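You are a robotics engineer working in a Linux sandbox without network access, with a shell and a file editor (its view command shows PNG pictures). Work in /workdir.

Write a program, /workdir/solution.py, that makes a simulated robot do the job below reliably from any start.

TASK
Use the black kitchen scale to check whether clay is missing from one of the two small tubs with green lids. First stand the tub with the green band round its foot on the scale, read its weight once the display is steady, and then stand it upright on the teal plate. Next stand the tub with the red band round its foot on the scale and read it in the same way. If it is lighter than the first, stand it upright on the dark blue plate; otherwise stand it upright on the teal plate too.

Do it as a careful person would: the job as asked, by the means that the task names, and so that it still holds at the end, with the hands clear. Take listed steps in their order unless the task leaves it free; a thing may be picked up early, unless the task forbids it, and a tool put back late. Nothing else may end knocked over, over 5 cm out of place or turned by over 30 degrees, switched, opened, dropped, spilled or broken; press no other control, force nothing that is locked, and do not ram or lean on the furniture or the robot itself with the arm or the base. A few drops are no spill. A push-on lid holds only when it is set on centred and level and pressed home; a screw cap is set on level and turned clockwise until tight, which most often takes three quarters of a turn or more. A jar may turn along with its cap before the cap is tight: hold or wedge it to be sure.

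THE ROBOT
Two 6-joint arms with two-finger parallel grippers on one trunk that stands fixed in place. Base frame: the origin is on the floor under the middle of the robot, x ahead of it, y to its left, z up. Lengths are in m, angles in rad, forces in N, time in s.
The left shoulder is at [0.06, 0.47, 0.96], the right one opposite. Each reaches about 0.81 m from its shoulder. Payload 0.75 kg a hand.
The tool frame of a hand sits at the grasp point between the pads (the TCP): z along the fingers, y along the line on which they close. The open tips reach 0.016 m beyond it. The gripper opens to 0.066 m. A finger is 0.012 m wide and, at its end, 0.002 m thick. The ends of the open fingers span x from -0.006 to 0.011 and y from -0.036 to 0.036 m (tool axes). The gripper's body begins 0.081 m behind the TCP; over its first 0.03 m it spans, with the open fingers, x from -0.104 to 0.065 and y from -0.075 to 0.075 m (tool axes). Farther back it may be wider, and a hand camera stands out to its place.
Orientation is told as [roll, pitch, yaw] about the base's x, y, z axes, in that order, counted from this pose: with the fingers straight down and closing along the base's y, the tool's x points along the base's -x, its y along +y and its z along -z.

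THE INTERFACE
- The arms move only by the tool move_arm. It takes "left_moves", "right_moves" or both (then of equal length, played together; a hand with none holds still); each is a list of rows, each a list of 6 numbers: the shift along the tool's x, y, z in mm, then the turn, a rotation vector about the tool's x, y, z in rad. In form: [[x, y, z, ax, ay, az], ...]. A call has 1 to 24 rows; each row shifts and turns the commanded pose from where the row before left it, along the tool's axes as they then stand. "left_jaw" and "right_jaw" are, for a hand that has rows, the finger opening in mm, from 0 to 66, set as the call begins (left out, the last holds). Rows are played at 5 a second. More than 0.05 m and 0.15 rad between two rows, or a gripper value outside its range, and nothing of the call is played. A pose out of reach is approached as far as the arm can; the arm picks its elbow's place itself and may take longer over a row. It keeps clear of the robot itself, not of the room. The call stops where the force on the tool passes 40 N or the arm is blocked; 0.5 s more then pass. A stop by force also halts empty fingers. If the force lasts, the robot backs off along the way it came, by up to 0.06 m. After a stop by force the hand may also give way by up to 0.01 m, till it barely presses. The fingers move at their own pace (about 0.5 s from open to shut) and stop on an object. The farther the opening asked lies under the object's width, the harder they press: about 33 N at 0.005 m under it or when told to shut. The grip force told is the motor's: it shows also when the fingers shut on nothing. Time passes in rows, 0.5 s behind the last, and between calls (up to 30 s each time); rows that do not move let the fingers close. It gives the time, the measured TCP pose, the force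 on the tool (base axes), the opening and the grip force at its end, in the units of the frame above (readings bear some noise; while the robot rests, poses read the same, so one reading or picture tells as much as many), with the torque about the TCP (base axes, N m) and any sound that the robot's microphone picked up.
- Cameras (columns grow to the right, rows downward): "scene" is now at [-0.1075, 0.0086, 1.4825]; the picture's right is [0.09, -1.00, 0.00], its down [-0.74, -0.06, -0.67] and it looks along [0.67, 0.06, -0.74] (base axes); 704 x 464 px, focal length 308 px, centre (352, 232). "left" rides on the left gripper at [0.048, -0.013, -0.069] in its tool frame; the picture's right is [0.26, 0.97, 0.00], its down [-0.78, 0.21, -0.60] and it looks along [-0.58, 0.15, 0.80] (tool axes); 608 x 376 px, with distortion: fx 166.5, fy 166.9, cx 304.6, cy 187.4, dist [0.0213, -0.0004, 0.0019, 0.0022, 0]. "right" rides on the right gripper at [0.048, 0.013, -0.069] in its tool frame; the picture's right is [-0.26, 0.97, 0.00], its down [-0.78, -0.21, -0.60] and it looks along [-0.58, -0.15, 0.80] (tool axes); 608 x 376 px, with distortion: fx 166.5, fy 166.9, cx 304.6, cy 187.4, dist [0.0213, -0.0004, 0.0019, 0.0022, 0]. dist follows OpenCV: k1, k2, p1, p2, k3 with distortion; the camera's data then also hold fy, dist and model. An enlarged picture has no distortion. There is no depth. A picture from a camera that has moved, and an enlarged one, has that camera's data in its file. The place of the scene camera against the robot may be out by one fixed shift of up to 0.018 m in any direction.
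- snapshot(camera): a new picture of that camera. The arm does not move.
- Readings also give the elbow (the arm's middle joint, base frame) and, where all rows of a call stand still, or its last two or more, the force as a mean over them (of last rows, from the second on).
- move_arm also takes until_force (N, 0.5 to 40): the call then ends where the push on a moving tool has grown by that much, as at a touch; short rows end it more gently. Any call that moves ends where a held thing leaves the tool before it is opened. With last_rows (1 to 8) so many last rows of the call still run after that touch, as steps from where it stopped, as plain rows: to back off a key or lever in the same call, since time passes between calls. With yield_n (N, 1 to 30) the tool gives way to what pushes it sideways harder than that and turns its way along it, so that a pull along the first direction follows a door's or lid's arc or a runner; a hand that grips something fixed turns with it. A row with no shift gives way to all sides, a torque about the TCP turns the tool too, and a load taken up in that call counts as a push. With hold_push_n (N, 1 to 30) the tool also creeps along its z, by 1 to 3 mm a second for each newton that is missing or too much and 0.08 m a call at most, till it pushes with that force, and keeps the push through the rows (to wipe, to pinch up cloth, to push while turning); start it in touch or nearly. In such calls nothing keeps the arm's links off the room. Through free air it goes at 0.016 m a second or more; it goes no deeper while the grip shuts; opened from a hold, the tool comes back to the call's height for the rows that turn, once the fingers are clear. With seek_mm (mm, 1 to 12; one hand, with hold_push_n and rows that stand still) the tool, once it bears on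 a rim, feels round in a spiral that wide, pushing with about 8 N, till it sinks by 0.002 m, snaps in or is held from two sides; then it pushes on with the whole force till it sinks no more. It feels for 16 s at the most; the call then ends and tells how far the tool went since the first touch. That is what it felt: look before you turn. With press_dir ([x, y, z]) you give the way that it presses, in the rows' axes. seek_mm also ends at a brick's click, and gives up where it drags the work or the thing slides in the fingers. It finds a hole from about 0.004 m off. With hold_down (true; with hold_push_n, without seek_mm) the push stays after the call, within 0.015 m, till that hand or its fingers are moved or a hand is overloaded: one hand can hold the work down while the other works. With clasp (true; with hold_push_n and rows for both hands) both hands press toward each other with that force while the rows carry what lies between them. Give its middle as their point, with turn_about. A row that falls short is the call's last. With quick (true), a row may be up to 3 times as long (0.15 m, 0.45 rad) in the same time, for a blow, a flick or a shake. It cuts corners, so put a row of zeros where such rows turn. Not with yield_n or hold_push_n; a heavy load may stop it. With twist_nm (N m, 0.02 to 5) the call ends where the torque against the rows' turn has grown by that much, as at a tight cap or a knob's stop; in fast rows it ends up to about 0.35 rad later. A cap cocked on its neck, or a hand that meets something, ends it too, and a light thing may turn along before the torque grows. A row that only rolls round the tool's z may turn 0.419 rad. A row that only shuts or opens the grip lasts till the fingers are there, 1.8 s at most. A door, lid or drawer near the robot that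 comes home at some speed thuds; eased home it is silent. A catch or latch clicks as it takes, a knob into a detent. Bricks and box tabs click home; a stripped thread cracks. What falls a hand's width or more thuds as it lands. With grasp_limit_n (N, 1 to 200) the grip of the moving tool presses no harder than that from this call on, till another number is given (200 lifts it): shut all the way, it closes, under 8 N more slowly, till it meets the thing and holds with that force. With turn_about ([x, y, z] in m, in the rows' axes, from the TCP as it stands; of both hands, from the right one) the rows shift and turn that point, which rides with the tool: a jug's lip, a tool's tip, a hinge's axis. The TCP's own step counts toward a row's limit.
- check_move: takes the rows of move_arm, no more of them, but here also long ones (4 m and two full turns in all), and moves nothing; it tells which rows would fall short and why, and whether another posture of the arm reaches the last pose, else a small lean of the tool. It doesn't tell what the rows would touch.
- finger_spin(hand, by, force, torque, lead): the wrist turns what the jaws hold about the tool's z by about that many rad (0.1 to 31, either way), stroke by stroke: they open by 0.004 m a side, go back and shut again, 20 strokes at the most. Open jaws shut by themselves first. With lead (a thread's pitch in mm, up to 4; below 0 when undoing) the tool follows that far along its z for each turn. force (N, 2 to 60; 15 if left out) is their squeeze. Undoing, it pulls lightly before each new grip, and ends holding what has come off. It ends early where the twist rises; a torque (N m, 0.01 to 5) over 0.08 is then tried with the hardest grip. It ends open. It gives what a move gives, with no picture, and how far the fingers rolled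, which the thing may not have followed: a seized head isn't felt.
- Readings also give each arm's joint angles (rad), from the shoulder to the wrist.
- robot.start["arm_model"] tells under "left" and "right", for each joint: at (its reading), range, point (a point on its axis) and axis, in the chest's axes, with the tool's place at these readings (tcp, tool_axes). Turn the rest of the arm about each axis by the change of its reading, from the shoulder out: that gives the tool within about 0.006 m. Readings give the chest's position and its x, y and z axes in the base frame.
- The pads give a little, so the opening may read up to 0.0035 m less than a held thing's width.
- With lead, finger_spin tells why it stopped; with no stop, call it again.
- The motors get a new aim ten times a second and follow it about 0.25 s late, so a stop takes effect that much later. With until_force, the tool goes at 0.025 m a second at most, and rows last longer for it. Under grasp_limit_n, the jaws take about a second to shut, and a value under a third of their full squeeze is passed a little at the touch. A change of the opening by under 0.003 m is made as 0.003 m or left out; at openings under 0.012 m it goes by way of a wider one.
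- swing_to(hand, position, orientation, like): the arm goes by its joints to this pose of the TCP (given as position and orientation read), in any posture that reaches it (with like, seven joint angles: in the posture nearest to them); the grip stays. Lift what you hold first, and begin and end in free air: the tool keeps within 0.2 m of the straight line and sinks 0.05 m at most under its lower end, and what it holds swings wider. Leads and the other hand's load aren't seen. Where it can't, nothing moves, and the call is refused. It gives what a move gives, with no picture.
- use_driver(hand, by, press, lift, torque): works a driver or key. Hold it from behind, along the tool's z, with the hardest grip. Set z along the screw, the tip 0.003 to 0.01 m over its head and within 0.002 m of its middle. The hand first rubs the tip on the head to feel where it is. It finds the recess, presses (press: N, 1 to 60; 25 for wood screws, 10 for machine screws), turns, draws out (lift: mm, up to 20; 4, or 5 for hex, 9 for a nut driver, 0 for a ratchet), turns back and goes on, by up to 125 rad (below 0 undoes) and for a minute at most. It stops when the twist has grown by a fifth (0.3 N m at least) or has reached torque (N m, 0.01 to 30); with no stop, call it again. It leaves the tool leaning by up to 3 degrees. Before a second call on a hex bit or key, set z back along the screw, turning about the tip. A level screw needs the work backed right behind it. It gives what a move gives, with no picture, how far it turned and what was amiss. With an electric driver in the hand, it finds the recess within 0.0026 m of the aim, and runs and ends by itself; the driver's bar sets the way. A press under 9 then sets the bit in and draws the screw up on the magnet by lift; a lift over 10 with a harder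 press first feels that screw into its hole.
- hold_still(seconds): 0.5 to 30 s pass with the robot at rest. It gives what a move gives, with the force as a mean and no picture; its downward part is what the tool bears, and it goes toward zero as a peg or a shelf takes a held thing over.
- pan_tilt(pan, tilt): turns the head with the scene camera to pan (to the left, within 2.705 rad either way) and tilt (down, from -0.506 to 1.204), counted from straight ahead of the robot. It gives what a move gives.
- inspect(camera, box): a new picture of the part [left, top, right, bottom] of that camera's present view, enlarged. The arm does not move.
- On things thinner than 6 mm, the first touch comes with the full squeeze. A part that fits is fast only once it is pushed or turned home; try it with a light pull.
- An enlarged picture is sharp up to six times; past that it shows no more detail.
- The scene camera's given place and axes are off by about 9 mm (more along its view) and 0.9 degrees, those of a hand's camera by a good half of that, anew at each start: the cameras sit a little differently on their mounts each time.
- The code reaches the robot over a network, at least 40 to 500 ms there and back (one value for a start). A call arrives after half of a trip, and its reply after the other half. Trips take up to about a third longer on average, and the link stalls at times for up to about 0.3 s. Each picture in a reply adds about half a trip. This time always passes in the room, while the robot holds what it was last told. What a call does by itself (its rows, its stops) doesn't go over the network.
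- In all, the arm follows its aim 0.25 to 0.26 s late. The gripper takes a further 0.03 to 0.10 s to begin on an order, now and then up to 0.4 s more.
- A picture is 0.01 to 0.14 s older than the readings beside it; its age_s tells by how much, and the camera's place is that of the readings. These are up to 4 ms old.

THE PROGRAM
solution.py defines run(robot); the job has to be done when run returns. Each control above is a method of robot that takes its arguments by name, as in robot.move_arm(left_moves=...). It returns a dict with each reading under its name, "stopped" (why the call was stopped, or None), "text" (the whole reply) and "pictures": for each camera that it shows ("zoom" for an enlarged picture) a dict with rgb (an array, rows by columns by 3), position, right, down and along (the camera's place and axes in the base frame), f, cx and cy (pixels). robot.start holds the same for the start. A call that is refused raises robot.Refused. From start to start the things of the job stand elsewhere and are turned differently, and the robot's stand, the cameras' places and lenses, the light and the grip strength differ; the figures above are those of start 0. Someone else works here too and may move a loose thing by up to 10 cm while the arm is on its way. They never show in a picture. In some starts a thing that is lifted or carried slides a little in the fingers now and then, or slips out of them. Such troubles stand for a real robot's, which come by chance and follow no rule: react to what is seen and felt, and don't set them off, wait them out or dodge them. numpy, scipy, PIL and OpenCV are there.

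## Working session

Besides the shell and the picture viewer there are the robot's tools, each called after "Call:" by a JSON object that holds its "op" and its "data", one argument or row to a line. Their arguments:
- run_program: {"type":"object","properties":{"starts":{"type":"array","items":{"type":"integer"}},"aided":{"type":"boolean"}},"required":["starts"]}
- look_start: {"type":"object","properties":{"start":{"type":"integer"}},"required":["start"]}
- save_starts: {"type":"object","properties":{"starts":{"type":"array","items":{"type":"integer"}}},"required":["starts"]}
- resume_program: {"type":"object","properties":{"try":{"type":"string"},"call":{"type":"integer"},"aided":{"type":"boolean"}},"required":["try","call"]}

Start 0 reads:
t: 0.0
left_position: [0.3119, 0.1683, 1.1079]
left_orientation: [0.009, 0.009, -0.002]
left_ft_force: [-0.5, 0.0, -0.6]
left_wrist_torque: [0.0, 0.0, -0.02]
left_finger_gap: 0.066
left_grasp_force: 0.0
left_joint angles: [0.874, 0.141, 0.0, 1.23, 0.0, 1.782, 0.873]
left_elbow: [0.1248, 0.3921, 1.2488]
right_position: [0.268, -0.1109, 1.1088]
right_orientation: [-0.01, 0.005, 0.002]
right_ft_force: [-0.1, -0.4, -0.5]
right_wrist_torque: [0.0, -0.01, 0.01]
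right_finger_gap: 0.066
right_grasp_force: 0.1
right_joint angles: [1.045, 0.227, 0.0, 1.11, 0.0, 1.815, 1.044]
right_elbow: [0.123, -0.3611, 1.239]
chest position: [-0.0, 0.0, 0.9598]
chest axes: [[1.0, 0.0, 0.0], [0.0, 1.0, 0.0], [0.0, 0.0, 1.0]]
head pan, tilt: [0.087, 0.833]
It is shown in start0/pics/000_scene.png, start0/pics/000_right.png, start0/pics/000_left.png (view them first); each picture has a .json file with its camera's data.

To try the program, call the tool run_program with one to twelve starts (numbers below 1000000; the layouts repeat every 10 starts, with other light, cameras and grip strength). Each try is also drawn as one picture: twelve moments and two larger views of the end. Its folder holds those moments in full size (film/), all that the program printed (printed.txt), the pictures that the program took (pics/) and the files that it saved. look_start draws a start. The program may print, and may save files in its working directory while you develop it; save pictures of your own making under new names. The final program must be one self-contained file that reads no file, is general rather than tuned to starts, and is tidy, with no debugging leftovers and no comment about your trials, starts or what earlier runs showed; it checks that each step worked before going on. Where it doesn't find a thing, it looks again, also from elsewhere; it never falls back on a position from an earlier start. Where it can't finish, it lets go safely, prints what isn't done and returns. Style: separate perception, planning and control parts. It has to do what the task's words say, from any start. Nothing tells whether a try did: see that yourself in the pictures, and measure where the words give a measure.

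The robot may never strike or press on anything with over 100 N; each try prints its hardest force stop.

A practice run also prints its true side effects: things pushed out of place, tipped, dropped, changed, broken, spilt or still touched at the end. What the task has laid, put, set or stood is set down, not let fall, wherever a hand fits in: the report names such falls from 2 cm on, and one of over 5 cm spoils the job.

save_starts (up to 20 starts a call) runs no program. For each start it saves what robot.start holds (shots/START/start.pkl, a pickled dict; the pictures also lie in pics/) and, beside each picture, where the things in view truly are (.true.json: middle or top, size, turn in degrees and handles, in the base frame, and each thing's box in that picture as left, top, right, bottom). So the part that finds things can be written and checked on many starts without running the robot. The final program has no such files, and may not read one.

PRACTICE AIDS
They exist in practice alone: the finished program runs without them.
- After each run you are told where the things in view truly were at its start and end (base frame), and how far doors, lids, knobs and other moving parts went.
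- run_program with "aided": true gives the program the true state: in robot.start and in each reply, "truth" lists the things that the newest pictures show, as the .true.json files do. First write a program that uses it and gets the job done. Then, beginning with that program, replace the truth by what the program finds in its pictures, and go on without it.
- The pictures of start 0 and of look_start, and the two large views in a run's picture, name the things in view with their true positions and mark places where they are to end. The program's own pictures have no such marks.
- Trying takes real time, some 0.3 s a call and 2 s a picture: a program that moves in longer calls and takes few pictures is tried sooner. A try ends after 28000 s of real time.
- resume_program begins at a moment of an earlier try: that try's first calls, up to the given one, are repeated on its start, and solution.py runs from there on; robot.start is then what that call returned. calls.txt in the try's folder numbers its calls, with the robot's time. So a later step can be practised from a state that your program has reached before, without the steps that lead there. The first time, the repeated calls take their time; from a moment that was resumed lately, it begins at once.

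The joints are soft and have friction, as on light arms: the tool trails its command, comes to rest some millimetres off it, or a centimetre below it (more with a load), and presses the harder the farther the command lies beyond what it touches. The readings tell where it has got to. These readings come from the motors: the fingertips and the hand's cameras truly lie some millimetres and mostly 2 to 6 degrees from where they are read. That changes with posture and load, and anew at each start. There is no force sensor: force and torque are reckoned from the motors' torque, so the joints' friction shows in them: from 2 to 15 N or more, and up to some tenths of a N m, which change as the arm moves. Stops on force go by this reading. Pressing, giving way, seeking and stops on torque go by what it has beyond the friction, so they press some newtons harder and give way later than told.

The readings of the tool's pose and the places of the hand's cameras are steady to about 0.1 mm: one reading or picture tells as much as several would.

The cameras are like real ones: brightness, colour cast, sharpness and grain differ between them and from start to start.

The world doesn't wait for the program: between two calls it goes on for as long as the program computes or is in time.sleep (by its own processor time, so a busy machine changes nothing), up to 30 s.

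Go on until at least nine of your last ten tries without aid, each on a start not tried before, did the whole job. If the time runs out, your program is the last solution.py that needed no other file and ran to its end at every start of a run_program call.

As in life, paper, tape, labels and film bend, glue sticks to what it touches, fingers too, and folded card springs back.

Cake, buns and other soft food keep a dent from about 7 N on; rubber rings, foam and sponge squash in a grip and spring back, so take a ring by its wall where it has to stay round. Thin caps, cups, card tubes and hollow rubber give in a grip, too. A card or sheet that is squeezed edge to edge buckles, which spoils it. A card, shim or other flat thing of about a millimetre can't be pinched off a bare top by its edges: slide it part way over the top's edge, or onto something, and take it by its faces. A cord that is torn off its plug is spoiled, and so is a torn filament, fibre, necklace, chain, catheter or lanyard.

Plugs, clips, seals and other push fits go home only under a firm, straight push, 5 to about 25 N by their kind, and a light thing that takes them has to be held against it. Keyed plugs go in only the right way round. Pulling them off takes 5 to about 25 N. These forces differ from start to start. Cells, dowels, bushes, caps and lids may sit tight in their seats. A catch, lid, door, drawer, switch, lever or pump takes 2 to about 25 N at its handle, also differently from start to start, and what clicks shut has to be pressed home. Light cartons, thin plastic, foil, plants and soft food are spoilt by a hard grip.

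```bash
cd /workdir; ls -laR . | head -50; for f in start0/pics/*.json; do echo $f; cat $f; echo; done; python3 -c "import cv2, scipy, numpy; print(cv2.__version__, scipy.__version__, numpy.__version__)"; nproc; free -g
```

```text
.:
total 16
drwxr-xr-x  4 agent agent 4096 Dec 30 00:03 .
drwxr-xr-x 22 root  root  4096 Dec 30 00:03 ..
drwxr-xr-x  2 agent agent 4096 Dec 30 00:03 pics
drwxr-xr-x  3 agent agent 4096 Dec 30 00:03 start0

./pics:
total 8
drwxr-xr-x 2 agent agent 4096 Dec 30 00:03 .
drwxr-xr-x 4 agent agent 4096 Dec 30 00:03 ..

./start0:
total 12
drwxr-xr-x 3 agent agent 4096 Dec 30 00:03 .
drwxr-xr-x 4 agent agent 4096 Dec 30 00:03 ..
drwxr-xr-x 2 agent agent 4096 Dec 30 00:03 pics

./start0/pics:
total 1240
drwxr-xr-x 2 agent agent   4096 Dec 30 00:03 .
drwxr-xr-x 3 agent agent   4096 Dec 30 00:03 ..
-rw-r--r-- 1 agent agent    275 Jan  1  1970 000_left.json
-rw-r--r-- 1 agent agent 362913 Jan  1  1970 000_left.png
-rw-r--r-- 1 agent agent    275 Jan  1  1970 000_right.json
-rw-r--r-- 1 agent agent 305652 Jan  1  1970 000_right.png
-rw-r--r-- 1 agent agent    199 Jan  1  1970 000_scene.json
-rw-r--r-- 1 agent agent 575845 Jan  1  1970 000_scene.png
start0/pics/000_left.json
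{"position": [0.2658, 0.1566, 1.1763], "right": [-0.2558, 0.9667, 0.0123], "down": [0.7812, 0.1992, 0.5917], "along": [0.5696, 0.1609, -0.806], "f": 166.5, "cx": 304.6, "cy": 187.4, "fy": 166.9, "dist": [0.0213, -0.0004, 0.0019, 0.0022, 0], "model": "radial", "age_s": 0.045}
start0/pics/000_right.json
{"position": [0.22, -0.0981, 1.1791], "right": [0.2542, 0.9671, -0.01], "down": [0.7793, -0.1988, 0.5943], "along": [0.5728, -0.1588, -0.8041], "f": 166.5, "cx": 304.6, "cy": 187.4, "fy": 166.9, "dist": [0.0213, -0.0004, 0.0019, 0.0022, 0], "model": "radial", "age_s": 0.046}
start0/pics/000_scene.json
{"position": [-0.1075, 0.0086, 1.4825], "right": [0.0867, -0.9962, 0.0], "down": [-0.7367, -0.0641, -0.6732], "along": [0.6707, 0.0583, -0.7394], "f": 308.0, "cx": 352.0, "cy": 232.0, "age_s": 0.037}
4.12.0 1.16.1 2.3.5
2
               total        used        free      shared  buff/cache   available
Mem:               3           0           3           0           0           3
Swap:              0           0           0
```

View /workdir/start0/pics/000_scene.png

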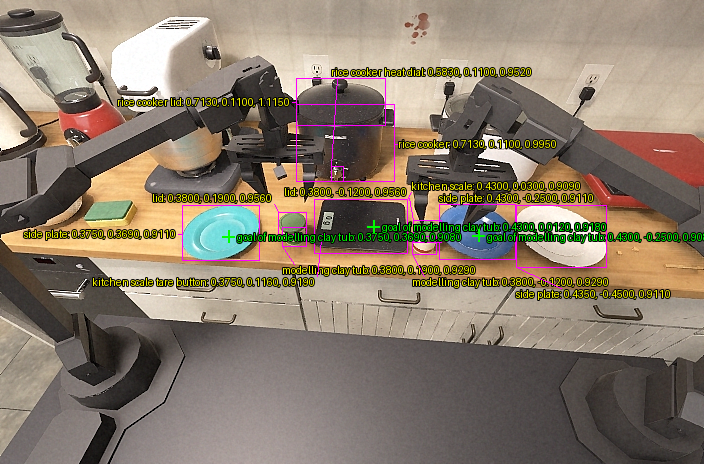

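View /workdir/start0/pics/000_right.png

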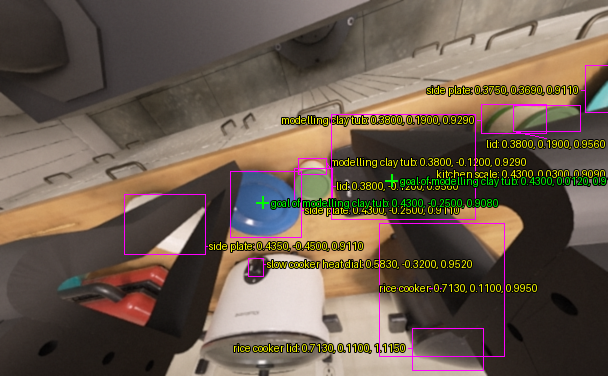

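View /workdir/start0/pics/000_left.png

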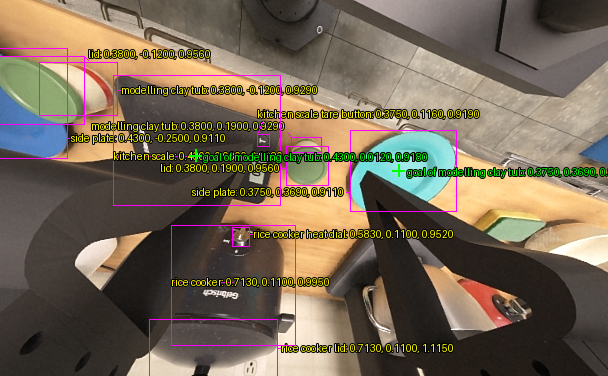

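Call:
{"op": "save_starts", "data": {
  "starts": [0,1,2,3,4,5,6,7,8,9,10,11,12,13,14,15,16,17,18,19]
}}

```text
shots/0: start.pkl, pics/000_scene.true.json, pics/000_right.true.json, pics/000_left.true.json
shots/1: start.pkl, pics/000_scene.true.json, pics/000_right.true.json, pics/000_left.true.json
shots/2: start.pkl, pics/000_scene.true.json, pics/000_right.true.json, pics/000_left.true.json
shots/3: start.pkl, pics/000_scene.true.json, pics/000_right.true.json, pics/000_left.true.json
shots/4: start.pkl, pics/000_scene.true.json, pics/000_right.true.json, pics/000_left.true.json
shots/5: start.pkl, pics/000_scene.true.json, pics/000_right.true.json, pics/000_left.true.json
shots/6: start.pkl, pics/000_scene.true.json, pics/000_right.true.json, pics/000_left.true.json
shots/7: start.pkl, pics/000_scene.true.json, pics/000_right.true.json, pics/000_left.true.json
shots/8: start.pkl, pics/000_scene.true.json, pics/000_right.true.json, pics/000_left.true.json
shots/9: start.pkl, pics/000_scene.true.json, pics/000_right.true.json, pics/000_left.true.json
shots/10: start.pkl, pics/000_scene.true.json, pics/000_right.true.json, pics/000_left.true.json
shots/11: start.pkl, pics/000_scene.true.json, pics/000_right.true.json, pics/000_left.true.json
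shots/12: start.pkl, pics/000_scene.true.json, pics/000_right.true.json, pics/000_left.true.json
shots/13: start.pkl, pics/000_scene.true.json, pics/000_right.true.json, pics/000_left.true.json
shots/14: start.pkl, pics/000_scene.true.json, pics/000_right.true.json, pics/000_left.true.json
shots/15: start.pkl, pics/000_scene.true.json, pics/000_right.true.json, pics/000_left.true.json
shots/16: start.pkl, pics/000_scene.true.json, pics/000_right.true.json, pics/000_left.true.json
shots/17: start.pkl, pics/000_scene.true.json, pics/000_right.true.json, pics/000_left.true.json
shots/18: start.pkl, pics/000_scene.true.json, pics/000_right.true.json, pics/000_left.true.json
shots/19: start.pkl, pics/000_scene.true.json, pics/000_right.true.json, pics/000_left.true.json
```

```bash
cd /workdir; ls shots/0 shots/0/pics; cat shots/0/pics/000_scene.true.json; python3 -c "
import pickle
d=pickle.load(open('shots/0/start.pkl','rb'))
for k,v in d.items():
    if k=='pictures':
        for c,p in v.items(): print(c,{a:(b if a!='rgb' else b.shape) for a,b in p.items()})
    else: print(k,':',v)
"
```

```text
shots/0:
pics
start.pkl

shots/0/pics:
000_left.json
000_left.png
000_left.true.json
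000_right.json
000_right.png
000_right.true.json
000_scene.json
000_scene.png
000_scene.true.json
{"time_s": 0.0, "things": [{"name": "modelling clay tub", "centre": [0.38, 0.19, 0.929], "size": [0.056, 0.056, 0.057], "yaw": 90.0, "tilt": 0, "foot_top_z": [0.9, 0.957], "box": [282, 227, 306, 246]}, {"name": "kitchen scale pan", "top": [0.43, 0.012, 0.918], "size": [0.146, 0.14], "yaw": 180.0}, {"name": "side plate", "centre": [0.375, 0.369, 0.911], "size": [0.18, 0.18, 0.022], "yaw": -5.0, "tilt": 0, "foot_top_z": [0.9, 0.922], "box": [182, 205, 259, 260]}, {"name": "modelling clay tub", "centre": [0.38, -0.12, 0.929], "size": [0.056, 0.056, 0.057], "yaw": 90.0, "tilt": 0, "foot_top_z": [0.9, 0.957], "box": [412, 236, 436, 254]}, {"name": "side plate", "centre": [0.43, -0.25, 0.911], "size": [0.18, 0.18, 0.022], "yaw": 90.0, "tilt": 0, "foot_top_z": [0.9, 0.922], "box": [439, 204, 515, 259]}, {"name": "lid", "centre": [0.38, 0.19, 0.956], "size": [0.064, 0.064, 0.01], "yaw": 90.0, "tilt": 0, "foot_top_z": [0.951, 0.961], "box": [278, 212, 306, 234]}, {"name": "lid", "centre": [0.38, -0.12, 0.956], "size": [0.064, 0.064, 0.01], "yaw": 90.0, "tilt": 0, "foot_top_z": [0.951, 0.961], "box": [413, 220, 441, 242]}, {"name": "kitchen scale tare button", "centre": [0.375, 0.116, 0.919], "handles": [[0.375, 0.116, 0.921]], "moves": "slides", "axis": [0.0, 0.0, -1.0], "now": -0.0, "shut_open": [0.0, 0.002], "box": [321, 234, 328, 240]}, {"name": "kitchen scale", "centre": [0.43, 0.03, 0.909], "size": [0.17, 0.22, 0.018], "yaw": 180.0, "tilt": 0, "foot_top_z": [0.9, 0.918], "box": [314, 199, 407, 253]}, {"name": "rice cooker heat dial", "centre": [0.583, 0.11, 0.952], "handles": [[0.584, 0.11, 0.952]], "moves": "turns", "axis": [-1.0, 0.0, 0.0], "pivot": [0.593, 0.11, 0.952], "now":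 210.0, "shut_open": [210.0, 0.0], "box": [331, 166, 343, 181]}, {"name": "rice cooker lid", "centre": [0.713, 0.11, 1.115], "size": [0.24, 0.236, 0.063], "yaw": -90.0, "tilt": 0, "foot_top_z": [1.083, 1.146], "handles": [[0.713, 0.11, 1.138]], "box": [296, 78, 385, 125]}, {"name": "slow cooker heat dial", "centre": [0.583, -0.32, 0.952], "handles": [[0.584, -0.32, 0.952]], "moves": "turns", "axis": [-1.0, 0.0, 0.0], "pivot": [0.593, -0.32, 0.952], "now": 210.0, "shut_open": [210.0, 0.0]}, {"name": "rice cooker", "centre": [0.713, 0.11, 0.995], "size": [0.3, 0.236, 0.19], "yaw": -90.0, "tilt": 0, "foot_top_z": [0.9, 1.09], "handles": [[0.713, -0.03, 1.052], [0.713, 0.25, 1.052]], "box": [296, 104, 394, 181]}, {"name": "side plate", "centre": [0.435, -0.45, 0.911], "size": [0.2, 0.2, 0.022], "yaw": 90.0, "tilt": 0, "foot_top_z": [0.9, 0.922], "box": [516, 205, 606, 267]}]}stopped : None
text : t: 0.0
left_position: [0.3119, 0.1683, 1.1079]
left_orientation: [0.009, 0.009, -0.002]
left_ft_force: [-0.5, 0.0, -0.6]
left_wrist_torque: [0.0, 0.0, -0.02]
left_finger_gap: 0.066
left_grasp_force: 0.0
left_joint angles: [0.874, 0.141, 0.0, 1.23, 0.0, 1.782, 0.873]
left_elbow: [0.1248, 0.3921, 1.2488]
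right_position: [0.268, -0.1109, 1.1088]
right_orientation: [-0.01, 0.005, 0.002]
right_ft_force: [-0.1, -0.4, -0.5]
right_wrist_torque: [0.0, -0.01, 0.01]
right_finger_gap: 0.066
right_grasp_force: 0.1
right_joint angles: [1.045, 0.227, 0.0, 1.11, 0.0, 1.815, 1.044]
right_elbow: [0.123, -0.3611, 1.239]
chest position: [-0.0, 0.0, 0.9598]
chest axes: [[1.0, 0.0, 0.0], [0.0, 1.0, 0.0], [0.0, 0.0, 1.0]]
head pan, tilt: [0.087, 0.833]
t : 0.0
left_position : [0.3119, 0.1683, 1.1079]
left_orientation : [0.009, 0.009, -0.002]
left_ft_force : [-0.5, 0.0, -0.6]
left_wrist_torque : [0.0, 0.0, -0.02]
left_finger_gap : 0.066
left_grasp_force : 0.0
left_joint angles : [0.874, 0.141, 0.0, 1.23, 0.0, 1.782, 0.873]
left_elbow : [0.1248, 0.3921, 1.2488]
right_position : [0.268, -0.1109, 1.1088]
right_orientation : [-0.01, 0.005, 0.002]
right_ft_force : [-0.1, -0.4, -0.5]
right_wrist_torque : [0.0, -0.01, 0.01]
right_finger_gap : 0.066
right_grasp_force : 0.1
right_joint angles : [1.045, 0.227, 0.0, 1.11, 0.0, 1.815, 1.044]
right_elbow : [0.123, -0.3611, 1.239]
chest position : [-0.0, 0.0, 0.9598]
chest axes : [[1.0, 0.0, 0.0], [0.0, 1.0, 0.0], [0.0, 0.0, 1.0]]
head pan, tilt : [0.087, 0.833]
scene {'position': array([-0.1075,  0.0086,  1.4825]), 'right': array([ 0.0867, -0.9962,  0.    ]), 'down': array([-0.7367, -0.0641, -0.6732]), 'along': array([ 0.6707,  0.0583, -0.7394]), 'f': 308.0, 'cx': 352.0, 'cy': 232.0, 'age_s': 0.037, 'rgb': (464, 704, 3)}
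right {'position': array([ 0.22  , -0.0981,  1.1791]), 'right': array([ 0.2542,  0.9671, -0.01  ]), 'down': array([ 0.7793, -0.1988,  0.5943]), 'along': array([ 0.5728, -0.1588, -0.8041]), 'f': 166.5, 'cx': 304.6, 'cy': 187.4, 'fy': 166.9, 'dist': array([ 0.0213, -0.0004,  0.0019,  0.0022,  0.    ]), 'model': 'radial', 'age_s': 0.046, 'rgb': (376, 608, 3)}
left {'position': array([0.2658, 0.1566, 1.1763]), 'right': array([-0.2558,  0.9667,  0.0123]), 'down': array([0.7812, 0.1992, 0.5917]), 'along': array([ 0.5696,  0.1609, -0.806 ]), 'f': 166.5, 'cx': 304.6, 'cy': 187.4, 'fy': 166.9, 'dist': array([ 0.0213, -0.0004,  0.0019,  0.0022,  0.    ]), 'model': 'radial', 'age_s': 0.045, 'rgb': (376, 608, 3)}
arm_model : {'left': {'at': [0.87458, 0.14172, 0.00017, 1.23063, 0.0007, 1.78216, 0.87284], 'range': [[-3.05433, 3.05433], [-1.81514, 1.22173], [0.0, 0.0], [0.03491, 3.10669], [-3.05433, 3.05433], [-1.8326, 2.19911], [-3.05433, 3.05433]], 'point': [[0.06, 0.47, -0.048], [0.06, 0.47, 0.0], [0.06, 0.47, 0.0], [0.125, 0.3922, 0.2886], [0.2507, 0.2418, 0.328], [0.3136, 0.1666, 0.3477], [0.3127, 0.1676, 0.243]], 'axis': [[0.0, 0.0, -1.0], [0.7673, 0.6413, 0.0], [0.0, 0.0, 0.0], [0.7673, 0.6413, 0.0], [-0.6287, 0.7523, -0.197], [0.7674, 0.6412, -0.0007], [0.0089, -0.0096, 0.9999]], 'slides': [False, False, False, False, False, False, False], 'tcp': [0.3119, 0.1685, 0.148], 'tool_axes': [[-1.0, 0.0011, 0.0081], [0.0011, 1.0, 0.0096], [-0.0081, 0.0096, -0.9999]]}, 'right': {'at': [1.04563, 0.22707, 0.0, 1.11003, 0.00017, 1.81584, 1.04371], 'range': [[-3.05433, 3.05433], [-1.81514, 1.22173], [0.0, 0.0], [0.03491, 3.10669], [-3.05433, 3.05433], [-1.8326, 2.19911], [-3.05433, 3.05433]], 'point': [[0.06, -0.47, -0.0481], [0.06, -0.47, 0.0], [0.06, -0.47, 0.0], [0.123, -0.3614, 0.2789],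 [0.2205, -0.193, 0.3252], [0.2693, -0.1089, 0.3484], [0.2687, -0.1099, 0.2436]], 'axis': [[0.0, 0.0, 1.0], [-0.8652, 0.5014, 0.0], [0.0, 0.0, 0.0], [-0.8652, 0.5014, 0.0], [0.4878, 0.8417, 0.2316], [-0.8652, 0.5014, 0.0001], [-0.0057, -0.0097, -0.9999]], 'slides': [False, False, False, False, False, False, False], 'tcp': [0.2682, -0.1108, 0.1487], 'tool_axes': [[-1.0, -0.0012, 0.005], [-0.0012, 1.0, -0.0097], [-0.0049, -0.0097, -0.9999]]}}
```

```bash
cd /workdir; cat > /tmp/summ.py <<'E'
import json,pickle,numpy as np
for s in range(20):
    th={}
    d=pickle.load(open(f'shots/{s}/start.pkl','rb'))
    print('==',s,d['left_position'],d['right_position'],d['head pan, tilt'],d['chest position'],d['pictures']['scene']['position'],d['pictures']['scene']['f'],d['pictures']['left']['f'],d['pictures']['scene']['rgb'].shape,d['pictures']['left']['rgb'].shape, d['arm_model']['left']['point'][0])
    for c in ['scene','left','right']:
        for t in json.load(open(f'shots/{s}/pics/000_{c}.true.json'))['things']:
            k=(t['name'],tuple(t.get('centre',t.get('top'))))
            th[k]=t
    for k in sorted(th):
        t=th[k]
        if s<12: print('   ',k,t.get('size'),t.get('yaw'),t.get('foot_top_z'))
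E
python3 /tmp/summ.py
python3 -c "
from PIL import Image
for g in range(3):
    im=Image.new('RGB',(1408,928))
    for i in range(4):
        im.paste(Image.open(f'shots/{g*4+i}/pics/000_scene.png'),((i%2)*704,(i//2)*464))
    im.save(f'/tmp/m{g}.png')
"
```

```text
== 0 [0.3119, 0.1683, 1.1079] [0.268, -0.1109, 1.1088] [0.087, 0.833] [-0.0, 0.0, 0.9598] [-0.1075  0.0086  1.4825] 308.0 166.5 (464, 704, 3) (376, 608, 3) [0.06, 0.47, -0.048]
    ('kitchen scale', (0.43, 0.03, 0.909)) [0.17, 0.22, 0.018] 180.0 [0.9, 0.918]
    ('kitchen scale pan', (0.43, 0.012, 0.918)) [0.146, 0.14] 180.0 None
    ('kitchen scale tare button', (0.375, 0.116, 0.919)) None None None
    ('lid', (0.38, -0.12, 0.956)) [0.064, 0.064, 0.01] 90.0 [0.951, 0.961]
    ('lid', (0.38, 0.19, 0.956)) [0.064, 0.064, 0.01] 90.0 [0.951, 0.961]
    ('modelling clay tub', (0.38, -0.12, 0.929)) [0.056, 0.056, 0.057] 90.0 [0.9, 0.957]
    ('modelling clay tub', (0.38, 0.19, 0.929)) [0.056, 0.056, 0.057] 90.0 [0.9, 0.957]
    ('rice cooker', (0.713, 0.11, 0.995)) [0.3, 0.236, 0.19] -90.0 [0.9, 1.09]
    ('rice cooker heat dial', (0.583, 0.11, 0.952)) None None None
    ('rice cooker lid', (0.713, 0.11, 1.115)) [0.24, 0.236, 0.063] -90.0 [1.083, 1.146]
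    ('side plate', (0.375, 0.369, 0.911)) [0.18, 0.18, 0.022] -5.0 [0.9, 0.922]
    ('side plate', (0.43, -0.25, 0.911)) [0.18, 0.18, 0.022] 90.0 [0.9, 0.922]
    ('side plate', (0.435, -0.45, 0.911)) [0.2, 0.2, 0.022] 90.0 [0.9, 0.922]
    ('slow cooker heat dial', (0.583, -0.32, 0.952)) None None None
== 1 [0.3271, 0.2618, 1.1089] [0.2818, -0.0696, 1.1075] [0.127, 0.995] [0.0001, 0.0, 0.96] [-0.1209  0.011   1.4674] 305.6 166.5 (464, 704, 3) (376, 608, 3) [0.06, 0.47, -0.048]
    ('kitchen scale', (0.43, 0.08, 0.909)) [0.17, 0.22, 0.018] 180.0 [0.9, 0.918]
    ('kitchen scale pan', (0.43, 0.062, 0.918)) [0.146, 0.14] 180.0 None
    ('kitchen scale tare button', (0.375, 0.166, 0.919)) None None None
    ('lid', (0.38, -0.07, 0.956)) [0.064, 0.064, 0.01] 90.0 [0.951, 0.961]
    ('lid', (0.38, 0.24, 0.956)) [0.064, 0.064, 0.01] 90.0 [0.951, 0.961]
    ('mixer bowl', (0.6, 0.552, 1.016)) [0.237, 0.2, 0.15] -90.0 [0.94, 1.091]
    ('modelling clay tub', (0.38, -0.07, 0.929)) [0.056, 0.056, 0.057] 90.0 [0.9, 0.957]
    ('modelling clay tub', (0.38, 0.24, 0.929)) [0.056, 0.056, 0.057] 90.0 [0.9, 0.957]
    ('rice cooker', (0.713, 0.16, 0.995)) [0.3, 0.236, 0.19] -90.0 [0.9, 1.09]
    ('rice cooker heat dial', (0.583, 0.16, 0.952)) None None None
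    ('rice cooker lid', (0.713, 0.16, 1.115)) [0.24, 0.236, 0.063] -90.0 [1.083, 1.146]
    ('side plate', (0.385, 0.463, 0.911)) [0.18, 0.18, 0.022] 5.0 [0.9, 0.922]
    ('side plate', (0.43, -0.2, 0.911)) [0.18, 0.18, 0.022] 90.0 [0.9, 0.922]
    ('side plate', (0.435, -0.4, 0.911)) [0.2, 0.2, 0.022] 90.0 [0.9, 0.922]
    ('slow cooker heat dial', (0.583, -0.27, 0.952)) None None None
    ('stand mixer beater', (0.6, 0.57, 1.031)) None None None
== 2 [0.3298, 0.2577, 1.1088] [0.2842, -0.0605, 1.1076] [0.213, 0.852] [-0.0001, -0.0002, 0.9601] [-0.1108  0.0209  1.4806] 359.4 166.5 (464, 704, 3) (376, 608, 3) [0.06, 0.47, -0.048]
    ('kitchen scale', (0.43, 0.08, 0.909)) [0.17, 0.22, 0.018] 180.0 [0.9, 0.918]
    ('kitchen scale pan', (0.43, 0.062, 0.918)) [0.146, 0.14] 180.0 None
    ('kitchen scale tare button', (0.375, 0.166, 0.919)) None None None
    ('lid', (0.38, -0.07, 0.956)) [0.064, 0.064, 0.01] 90.0 [0.951, 0.961]
    ('lid', (0.38, 0.24, 0.956)) [0.064, 0.064, 0.01] 90.0 [0.951, 0.961]
    ('mixer bowl', (0.6, 0.552, 1.016)) [0.237, 0.2, 0.15] -90.0 [0.94, 1.091]
    ('modelling clay tub', (0.38, -0.07, 0.929)) [0.056, 0.056, 0.057] 90.0 [0.9, 0.957]
    ('modelling clay tub', (0.38, 0.24, 0.929)) [0.056, 0.056, 0.057] 90.0 [0.9, 0.957]
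    ('rice cooker', (0.713, 0.16, 0.995)) [0.3, 0.236, 0.19] -90.0 [0.9, 1.09]
    ('rice cooker heat dial', (0.583, 0.16, 0.952)) None None None
    ('rice cooker lid', (0.713, 0.16, 1.115)) [0.24, 0.236, 0.063] -90.0 [1.083, 1.146]
    ('side plate', (0.377, 0.415, 0.911)) [0.18, 0.18, 0.022] 4.0 [0.9, 0.922]
    ('side plate', (0.43, -0.2, 0.911)) [0.18, 0.18, 0.022] 90.0 [0.9, 0.922]
    ('side plate', (0.435, -0.4, 0.911)) [0.2, 0.2, 0.022] 90.0 [0.9, 0.922]
    ('slow cooker heat dial', (0.583, -0.27, 0.952)) None None None
    ('stand mixer beater', (0.6, 0.57, 1.031)) None None None
== 3 [0.3217, 0.2668, 1.1096] [0.2802, -0.0756, 1.1077] [0.178, 0.944] [-0.0001, -0.0, 0.9603] [-0.1173  0.016   1.4718] 299.1 166.5 (464, 704, 3) (376, 608, 3) [0.06, 0.47, -0.048]
    ('kitchen scale', (0.43, 0.08, 0.909)) [0.17, 0.22, 0.018] -180.0 [0.9, 0.918]
    ('kitchen scale pan', (0.43, 0.062, 0.918)) [0.146, 0.14] -180.0 None
    ('kitchen scale tare button', (0.375, 0.166, 0.919)) None None None
    ('lid', (0.38, -0.07, 0.956)) [0.064, 0.064, 0.01] 90.0 [0.951, 0.961]
    ('lid', (0.38, 0.24, 0.956)) [0.064, 0.064, 0.01] 90.0 [0.951, 0.961]
    ('mixer bowl', (0.6, 0.552, 1.016)) [0.237, 0.2, 0.15] -90.0 [0.94, 1.091]
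    ('modelling clay tub', (0.38, -0.07, 0.929)) [0.056, 0.056, 0.057] 90.0 [0.9, 0.957]
    ('modelling clay tub', (0.38, 0.24, 0.929)) [0.056, 0.056, 0.057] 90.0 [0.9, 0.957]
    ('rice cooker', (0.713, 0.16, 0.995)) [0.3, 0.236, 0.19] -90.0 [0.9, 1.09]
    ('rice cooker heat dial', (0.583, 0.16, 0.952)) None None None
    ('rice cooker lid', (0.713, 0.16, 1.115)) [0.24, 0.236, 0.063] -90.0 [1.083, 1.146]
    ('side plate', (0.377, 0.446, 0.911)) [0.18, 0.18, 0.022] 3.0 [0.9, 0.922]
    ('side plate', (0.43, -0.2, 0.911)) [0.18, 0.18, 0.022] 90.0 [0.9, 0.922]
    ('side plate', (0.435, -0.4, 0.911)) [0.2, 0.2, 0.022] 90.0 [0.9, 0.922]
    ('slow cooker heat dial', (0.583, -0.27, 0.952)) None None None
    ('stand mixer beater', (0.6, 0.57, 1.031)) None None None
== 4 [0.3053, 0.1801, 1.1092] [0.2818, -0.0692, 1.1077] [0.201, 0.742] [-0.0, 0.0, 0.96] [-0.1032  0.0212  1.4918] 332.1 166.5 (464, 704, 3) (376, 608, 3) [0.06, 0.47, -0.048]
    ('kitchen scale', (0.48, 0.03, 0.909)) [0.17, 0.22, 0.018] -180.0 [0.9, 0.918]
    ('kitchen scale pan', (0.48, 0.012, 0.918)) [0.146, 0.14] -180.0 None
    ('kitchen scale tare button', (0.425, 0.116, 0.919)) None None None
    ('lid', (0.43, -0.12, 0.956)) [0.064, 0.064, 0.01] 90.0 [0.951, 0.961]
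    ('lid', (0.43, 0.19, 0.956)) [0.064, 0.064, 0.01] 90.0 [0.951, 0.961]
    ('modelling clay tub', (0.43, -0.12, 0.929)) [0.056, 0.056, 0.057] 90.0 [0.9, 0.957]
    ('modelling clay tub', (0.43, 0.19, 0.929)) [0.056, 0.056, 0.057] 90.0 [0.9, 0.957]
    ('rice cooker heat dial', (0.633, 0.11, 0.952)) None None None
    ('side plate', (0.419, 0.384, 0.911)) [0.18, 0.18, 0.022] -89.0 [0.9, 0.922]
    ('side plate', (0.48, -0.25, 0.911)) [0.18, 0.18, 0.022] 90.0 [0.9, 0.922]
== 5 [0.322, 0.2674, 1.1101] [0.2839, -0.061, 1.1068] [0.248, 0.696] [-0.0, -0.0002, 0.9599] [-0.1016  0.0267  1.4968] 314.2 166.5 (464, 704, 3) (376, 608, 3) [0.06, 0.47, -0.048]
    ('kitchen scale', (0.43, 0.08, 0.909)) [0.17, 0.22, 0.018] 180.0 [0.9, 0.918]
    ('kitchen scale pan', (0.43, 0.062, 0.918)) [0.146, 0.14] 180.0 None
    ('kitchen scale tare button', (0.375, 0.166, 0.919)) None None None
    ('lid', (0.38, -0.07, 0.956)) [0.064, 0.064, 0.01] 90.0 [0.951, 0.961]
    ('lid', (0.38, 0.24, 0.956)) [0.064, 0.064, 0.01] 90.0 [0.951, 0.961]
    ('mixer bowl', (0.6, 0.552, 1.016)) [0.237, 0.2, 0.15] -90.0 [0.94, 1.091]
    ('modelling clay tub', (0.38, -0.07, 0.929)) [0.056, 0.056, 0.057] 90.0 [0.9, 0.957]
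    ('modelling clay tub', (0.38, 0.24, 0.929)) [0.056, 0.056, 0.057] 90.0 [0.9, 0.957]
    ('rice cooker', (0.713, 0.16, 0.995)) [0.3, 0.236, 0.19] -90.0 [0.9, 1.09]
    ('rice cooker heat dial', (0.583, 0.16, 0.952)) None None None
    ('rice cooker lid', (0.713, 0.16, 1.115)) [0.24, 0.236, 0.063] -90.0 [1.083, 1.146]
    ('side plate', (0.373, 0.4, 0.911)) [0.18, 0.18, 0.022] -88.0 [0.9, 0.922]
    ('side plate', (0.43, -0.2, 0.911)) [0.18, 0.18, 0.022] 90.0 [0.9, 0.922]
    ('side plate', (0.435, -0.4, 0.911)) [0.2, 0.2, 0.022] 90.0 [0.9, 0.922]
    ('slow cooker heat dial', (0.583, -0.27, 0.952)) None None None
    ('utensil drawer', (0.531, -0.028, 0.745)) None None None
== 6 [0.2843, 0.2115, 1.1424] [0.2799, -0.077, 1.1071] [0.145, 0.941] [0.0001, 0.0001, 0.9599] [-0.1167  0.0132  1.4721] 265.4 166.5 (464, 704, 3) (376, 608, 3) [0.06, 0.47, -0.048]
    ('kitchen scale', (0.48, 0.08, 0.909)) [0.17, 0.22, 0.018] -180.0 [0.9, 0.918]
    ('kitchen scale pan', (0.48, 0.062, 0.918)) [0.146, 0.14] -180.0 None
    ('kitchen scale tare button', (0.425, 0.166, 0.919)) None None None
    ('lid', (0.43, -0.07, 0.956)) [0.064, 0.064, 0.01] 90.0 [0.951, 0.961]
    ('lid', (0.43, 0.24, 0.956)) [0.064, 0.064, 0.01] 90.0 [0.951, 0.961]
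    ('modelling clay tub', (0.43, -0.07, 0.929)) [0.056, 0.056, 0.057] 90.0 [0.9, 0.957]
    ('modelling clay tub', (0.43, 0.24, 0.929)) [0.056, 0.056, 0.057] 90.0 [0.9, 0.957]
    ('rice cooker heat dial', (0.633, 0.16, 0.952)) None None None
    ('side plate', (0.43, 0.434, 0.911)) [0.18, 0.18, 0.022] -176.0 [0.9, 0.922]
    ('side plate', (0.48, -0.2, 0.911)) [0.18, 0.18, 0.022] 90.0 [0.9, 0.922]
    ('side plate', (0.485, -0.4, 0.911)) [0.2, 0.2, 0.022] 90.0 [0.9, 0.922]
    ('slow cooker heat dial', (0.633, -0.27, 0.952)) None None None
== 7 [0.3118, 0.1683, 1.1081] [0.2768, -0.0867, 1.1081] [0.051, 0.983] [-0.0003, 0.0001, 0.9599] [-0.1194  0.0045  1.4683] 326.5 166.5 (464, 704, 3) (376, 608, 3) [0.06, 0.47, -0.048]
    ('kitchen scale', (0.43, 0.03, 0.909)) [0.17, 0.22, 0.018] 180.0 [0.9, 0.918]
    ('kitchen scale pan', (0.43, 0.012, 0.918)) [0.146, 0.14] 180.0 None
    ('kitchen scale tare button', (0.375, 0.116, 0.919)) None None None
    ('lid', (0.38, -0.12, 0.956)) [0.064, 0.064, 0.01] 90.0 [0.951, 0.961]
    ('lid', (0.38, 0.19, 0.956)) [0.064, 0.064, 0.01] 90.0 [0.951, 0.961]
    ('modelling clay tub', (0.38, -0.12, 0.929)) [0.056, 0.056, 0.057] 90.0 [0.9, 0.957]
    ('modelling clay tub', (0.38, 0.19, 0.929)) [0.056, 0.056, 0.057] 90.0 [0.9, 0.957]
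    ('rice cooker', (0.713, 0.11, 0.995)) [0.3, 0.236, 0.19] -90.0 [0.9, 1.09]
    ('rice cooker heat dial', (0.583, 0.11, 0.952)) None None None
    ('rice cooker lid', (0.713, 0.11, 1.115)) [0.24, 0.236, 0.063] -90.0 [1.083, 1.146]
    ('side plate', (0.379, 0.355, 0.911)) [0.18, 0.18, 0.022] 94.0 [0.9, 0.922]
    ('side plate', (0.43, -0.25, 0.911)) [0.18, 0.18, 0.022] 90.0 [0.9, 0.922]
    ('side plate', (0.435, -0.45, 0.911)) [0.2, 0.2, 0.022] 90.0 [0.9, 0.922]
    ('slow cooker heat dial', (0.583, -0.32, 0.952)) None None None
    ('utensil drawer', (0.531, -0.078, 0.745)) None None None
== 8 [0.2612, 0.1267, 1.108] [0.2687, -0.1094, 1.108] [0.056, 0.981] [-0.0001, 0.0001, 0.9599] [-0.1192  0.0049  1.4685] 298.9 166.5 (464, 704, 3) (376, 608, 3) [0.06, 0.47, -0.048]
    ('kitchen scale', (0.48, 0.03, 0.909)) [0.17, 0.22, 0.018] 180.0 [0.9, 0.918]
    ('kitchen scale pan', (0.48, 0.012, 0.918)) [0.146, 0.14] 180.0 None
    ('kitchen scale tare button', (0.425, 0.116, 0.919)) None None None
    ('lid', (0.43, -0.12, 0.956)) [0.064, 0.064, 0.01] 90.0 [0.951, 0.961]
    ('lid', (0.43, 0.19, 0.956)) [0.064, 0.064, 0.01] 90.0 [0.951, 0.961]
    ('modelling clay tub', (0.43, -0.12, 0.929)) [0.056, 0.056, 0.057] 90.0 [0.9, 0.957]
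    ('modelling clay tub', (0.43, 0.19, 0.929)) [0.056, 0.056, 0.057] 90.0 [0.9, 0.957]
    ('rice cooker heat dial', (0.633, 0.11, 0.952)) None None None
    ('side plate', (0.48, -0.25, 0.911)) [0.18, 0.18, 0.022] 90.0 [0.9, 0.922]
    ('side plate', (0.48, 0.33, 0.911)) [0.18, 0.18, 0.022] 90.0 [0.9, 0.922]
    ('side plate', (0.485, -0.45, 0.911)) [0.2, 0.2, 0.022] 90.0 [0.9, 0.922]
    ('slow cooker heat dial', (0.633, -0.32, 0.952)) None None None
== 9 [0.3083, 0.1745, 1.1089] [0.2847, -0.0576, 1.1076] [0.244, 0.829] [-0.0001, -0.0002, 0.96] [-0.11    0.0243  1.4829] 289.7 166.5 (464, 704, 3) (376, 608, 3) [0.06, 0.47, -0.048]
    ('kitchen scale', (0.43, 0.03, 0.909)) [0.17, 0.22, 0.018] -180.0 [0.9, 0.918]
    ('kitchen scale pan', (0.43, 0.012, 0.918)) [0.146, 0.14] -180.0 None
    ('kitchen scale tare button', (0.375, 0.116, 0.919)) None None None
    ('lid', (0.38, -0.12, 0.956)) [0.064, 0.064, 0.01] 90.0 [0.951, 0.961]
    ('lid', (0.38, 0.19, 0.956)) [0.064, 0.064, 0.01] 90.0 [0.951, 0.961]
    ('modelling clay tub', (0.38, -0.12, 0.929)) [0.056, 0.056, 0.057] 90.0 [0.9, 0.957]
    ('modelling clay tub', (0.38, 0.19, 0.929)) [0.056, 0.056, 0.057] 90.0 [0.9, 0.957]
    ('rice cooker', (0.713, 0.11, 0.995)) [0.3, 0.236, 0.19] -90.0 [0.9, 1.09]
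    ('rice cooker heat dial', (0.583, 0.11, 0.952)) None None None
    ('rice cooker lid', (0.713, 0.11, 1.115)) [0.24, 0.236, 0.063] -90.0 [1.083, 1.146]
    ('side plate', (0.386, 0.395, 0.911)) [0.18, 0.18, 0.022] -177.0 [0.9, 0.922]
    ('side plate', (0.43, -0.25, 0.911)) [0.18, 0.18, 0.022] 90.0 [0.9, 0.922]
    ('slow cooker heat dial', (0.583, -0.32, 0.952)) None None None
    ('utensil drawer', (0.531, -0.077, 0.745)) None None None
== 10 [0.2638, 0.1207, 1.136] [0.2681, -0.11, 1.1086] [0.218, 0.904] [0.0001, 0.0001, 0.96] [-0.1149  0.0205  1.4755] 330.9 166.5 (464, 704, 3) (376, 608, 3) [0.06, 0.47, -0.048]
    ('kitchen scale', (0.43, 0.03, 0.909)) [0.17, 0.22, 0.018] -180.0 [0.9, 0.918]
    ('kitchen scale pan', (0.43, 0.012, 0.918)) [0.146, 0.14] -180.0 None
    ('kitchen scale tare button', (0.375, 0.116, 0.919)) None None None
    ('lid', (0.38, -0.12, 0.956)) [0.064, 0.064, 0.01] 90.0 [0.951, 0.961]
    ('lid', (0.38, 0.19, 0.956)) [0.064, 0.064, 0.01] 90.0 [0.951, 0.961]
    ('modelling clay tub', (0.38, -0.12, 0.929)) [0.056, 0.056, 0.057] 90.0 [0.9, 0.957]
    ('modelling clay tub', (0.38, 0.19, 0.929)) [0.056, 0.056, 0.057] 90.0 [0.9, 0.957]
    ('rice cooker heat dial', (0.583, 0.11, 0.952)) None None None
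    ('side plate', (0.375, 0.369, 0.911)) [0.18, 0.18, 0.022] -5.0 [0.9, 0.922]
    ('side plate', (0.43, -0.25, 0.911)) [0.18, 0.18, 0.022] 90.0 [0.9, 0.922]
    ('side plate', (0.435, -0.45, 0.911)) [0.2, 0.2, 0.022] 90.0 [0.9, 0.922]
    ('slow cooker heat dial', (0.583, -0.32, 0.952)) None None None
== 11 [0.3255, 0.2633, 1.1089] [0.2835, -0.0642, 1.1077] [0.194, 0.82] [-0.0001, 0.0, 0.96] [-0.1083  0.0194  1.4836] 283.6 166.5 (464, 704, 3) (376, 608, 3) [0.06, 0.47, -0.048]
    ('kitchen scale', (0.43, 0.08, 0.909)) [0.17, 0.22, 0.018] 180.0 [0.9, 0.918]
    ('kitchen scale pan', (0.43, 0.062, 0.918)) [0.146, 0.14] 180.0 None
    ('kitchen scale tare button', (0.375, 0.166, 0.919)) None None None
    ('lid', (0.38, -0.07, 0.956)) [0.064, 0.064, 0.01] 90.0 [0.951, 0.961]
    ('lid', (0.38, 0.24, 0.956)) [0.064, 0.064, 0.01] 90.0 [0.951, 0.961]
    ('mixer bowl', (0.6, 0.552, 1.016)) [0.237, 0.2, 0.15] -90.0 [0.94, 1.091]
    ('modelling clay tub', (0.38, -0.07, 0.929)) [0.056, 0.056, 0.057] 90.0 [0.9, 0.957]
    ('modelling clay tub', (0.38, 0.24, 0.929)) [0.056, 0.056, 0.057] 90.0 [0.9, 0.957]
    ('rice cooker', (0.713, 0.16, 0.995)) [0.3, 0.236, 0.19] -90.0 [0.9, 1.09]
    ('rice cooker heat dial', (0.583, 0.16, 0.952)) None None None
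    ('rice cooker lid', (0.713, 0.16, 1.115)) [0.24, 0.236, 0.063] -90.0 [1.083, 1.146]
    ('side plate', (0.385, 0.463, 0.911)) [0.18, 0.18, 0.022] 5.0 [0.9, 0.922]
    ('side plate', (0.43, -0.2, 0.911)) [0.18, 0.18, 0.022] 90.0 [0.9, 0.922]
    ('side plate', (0.435, -0.4, 0.911)) [0.2, 0.2, 0.022] 90.0 [0.9, 0.922]
    ('slow cooker heat dial', (0.583, -0.27, 0.952)) None None None
    ('utensil drawer', (0.531, -0.028, 0.745)) None None None
== 12 [0.2987, 0.1919, 1.1511] [0.281, -0.0726, 1.1077] [0.304, 0.92] [-0.0, -0.0, 0.96] [-0.1182  0.0279  1.4741] 267.3 166.5 (464, 704, 3) (376, 608, 3) [0.06, 0.47, -0.048]
== 13 [0.3254, 0.2627, 1.1094] [0.2837, -0.0624, 1.1077] [0.248, 0.84] [-0.0001, 0.0001, 0.9601] [-0.1107  0.0243  1.4818] 312.4 166.5 (464, 704, 3) (376, 608, 3) [0.06, 0.47, -0.048]
== 14 [0.3011, 0.1869, 1.1094] [0.279, -0.079, 1.1078] [0.009, 0.84] [-0.0001, 0.0001, 0.9601] [-1.0770e-01  9.0000e-04  1.4818e+00] 328.1 166.5 (464, 704, 3) (376, 608, 3) [0.06, 0.47, -0.048]
== 15 [0.3306, 0.2566, 1.1101] [0.2812, -0.0713, 1.1069] [0.038, 0.846] [-0.0, 0.0002, 0.96] [-0.1083  0.0038  1.4811] 276.7 166.5 (464, 704, 3) (376, 608, 3) [0.06, 0.47, -0.048]
== 16 [0.3437, 0.2901, 1.1088] [0.3006, -0.4701, 1.1577] [0.236, 0.719] [0.0001, 0.0002, 0.96] [-0.1026  0.025   1.4942] 329.4 166.5 (464, 704, 3) (376, 608, 3) [0.06, 0.47, -0.048]
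== 17 [0.2982, 0.1911, 1.1476] [0.2823, -0.0681, 1.1082] [0.161, 0.887] [-0.0, -0.0, 0.9598] [-0.1125  0.0153  1.4771] 331.1 166.5 (464, 704, 3) (376, 608, 3) [0.06, 0.47, -0.048]
== 18 [0.3019, 0.1864, 1.1086] [0.2715, -0.1028, 1.1079] [-0.08, 0.796] [0.0, 0.0001, 0.96] [-0.1049 -0.0082  1.4862] 278.5 166.5 (464, 704, 3) (376, 608, 3) [0.06, 0.47, -0.048]
== 19 [0.3106, 0.1711, 1.1342] [0.2736, -0.0984, 1.1336] [0.01, 0.7] [0.0001, -0.0001, 0.96] [-9.8500e-02  1.2000e-03  1.4964e+00] 333.2 166.5 (464, 704, 3) (376, 608, 3) [0.06, 0.47, -0.048]
```

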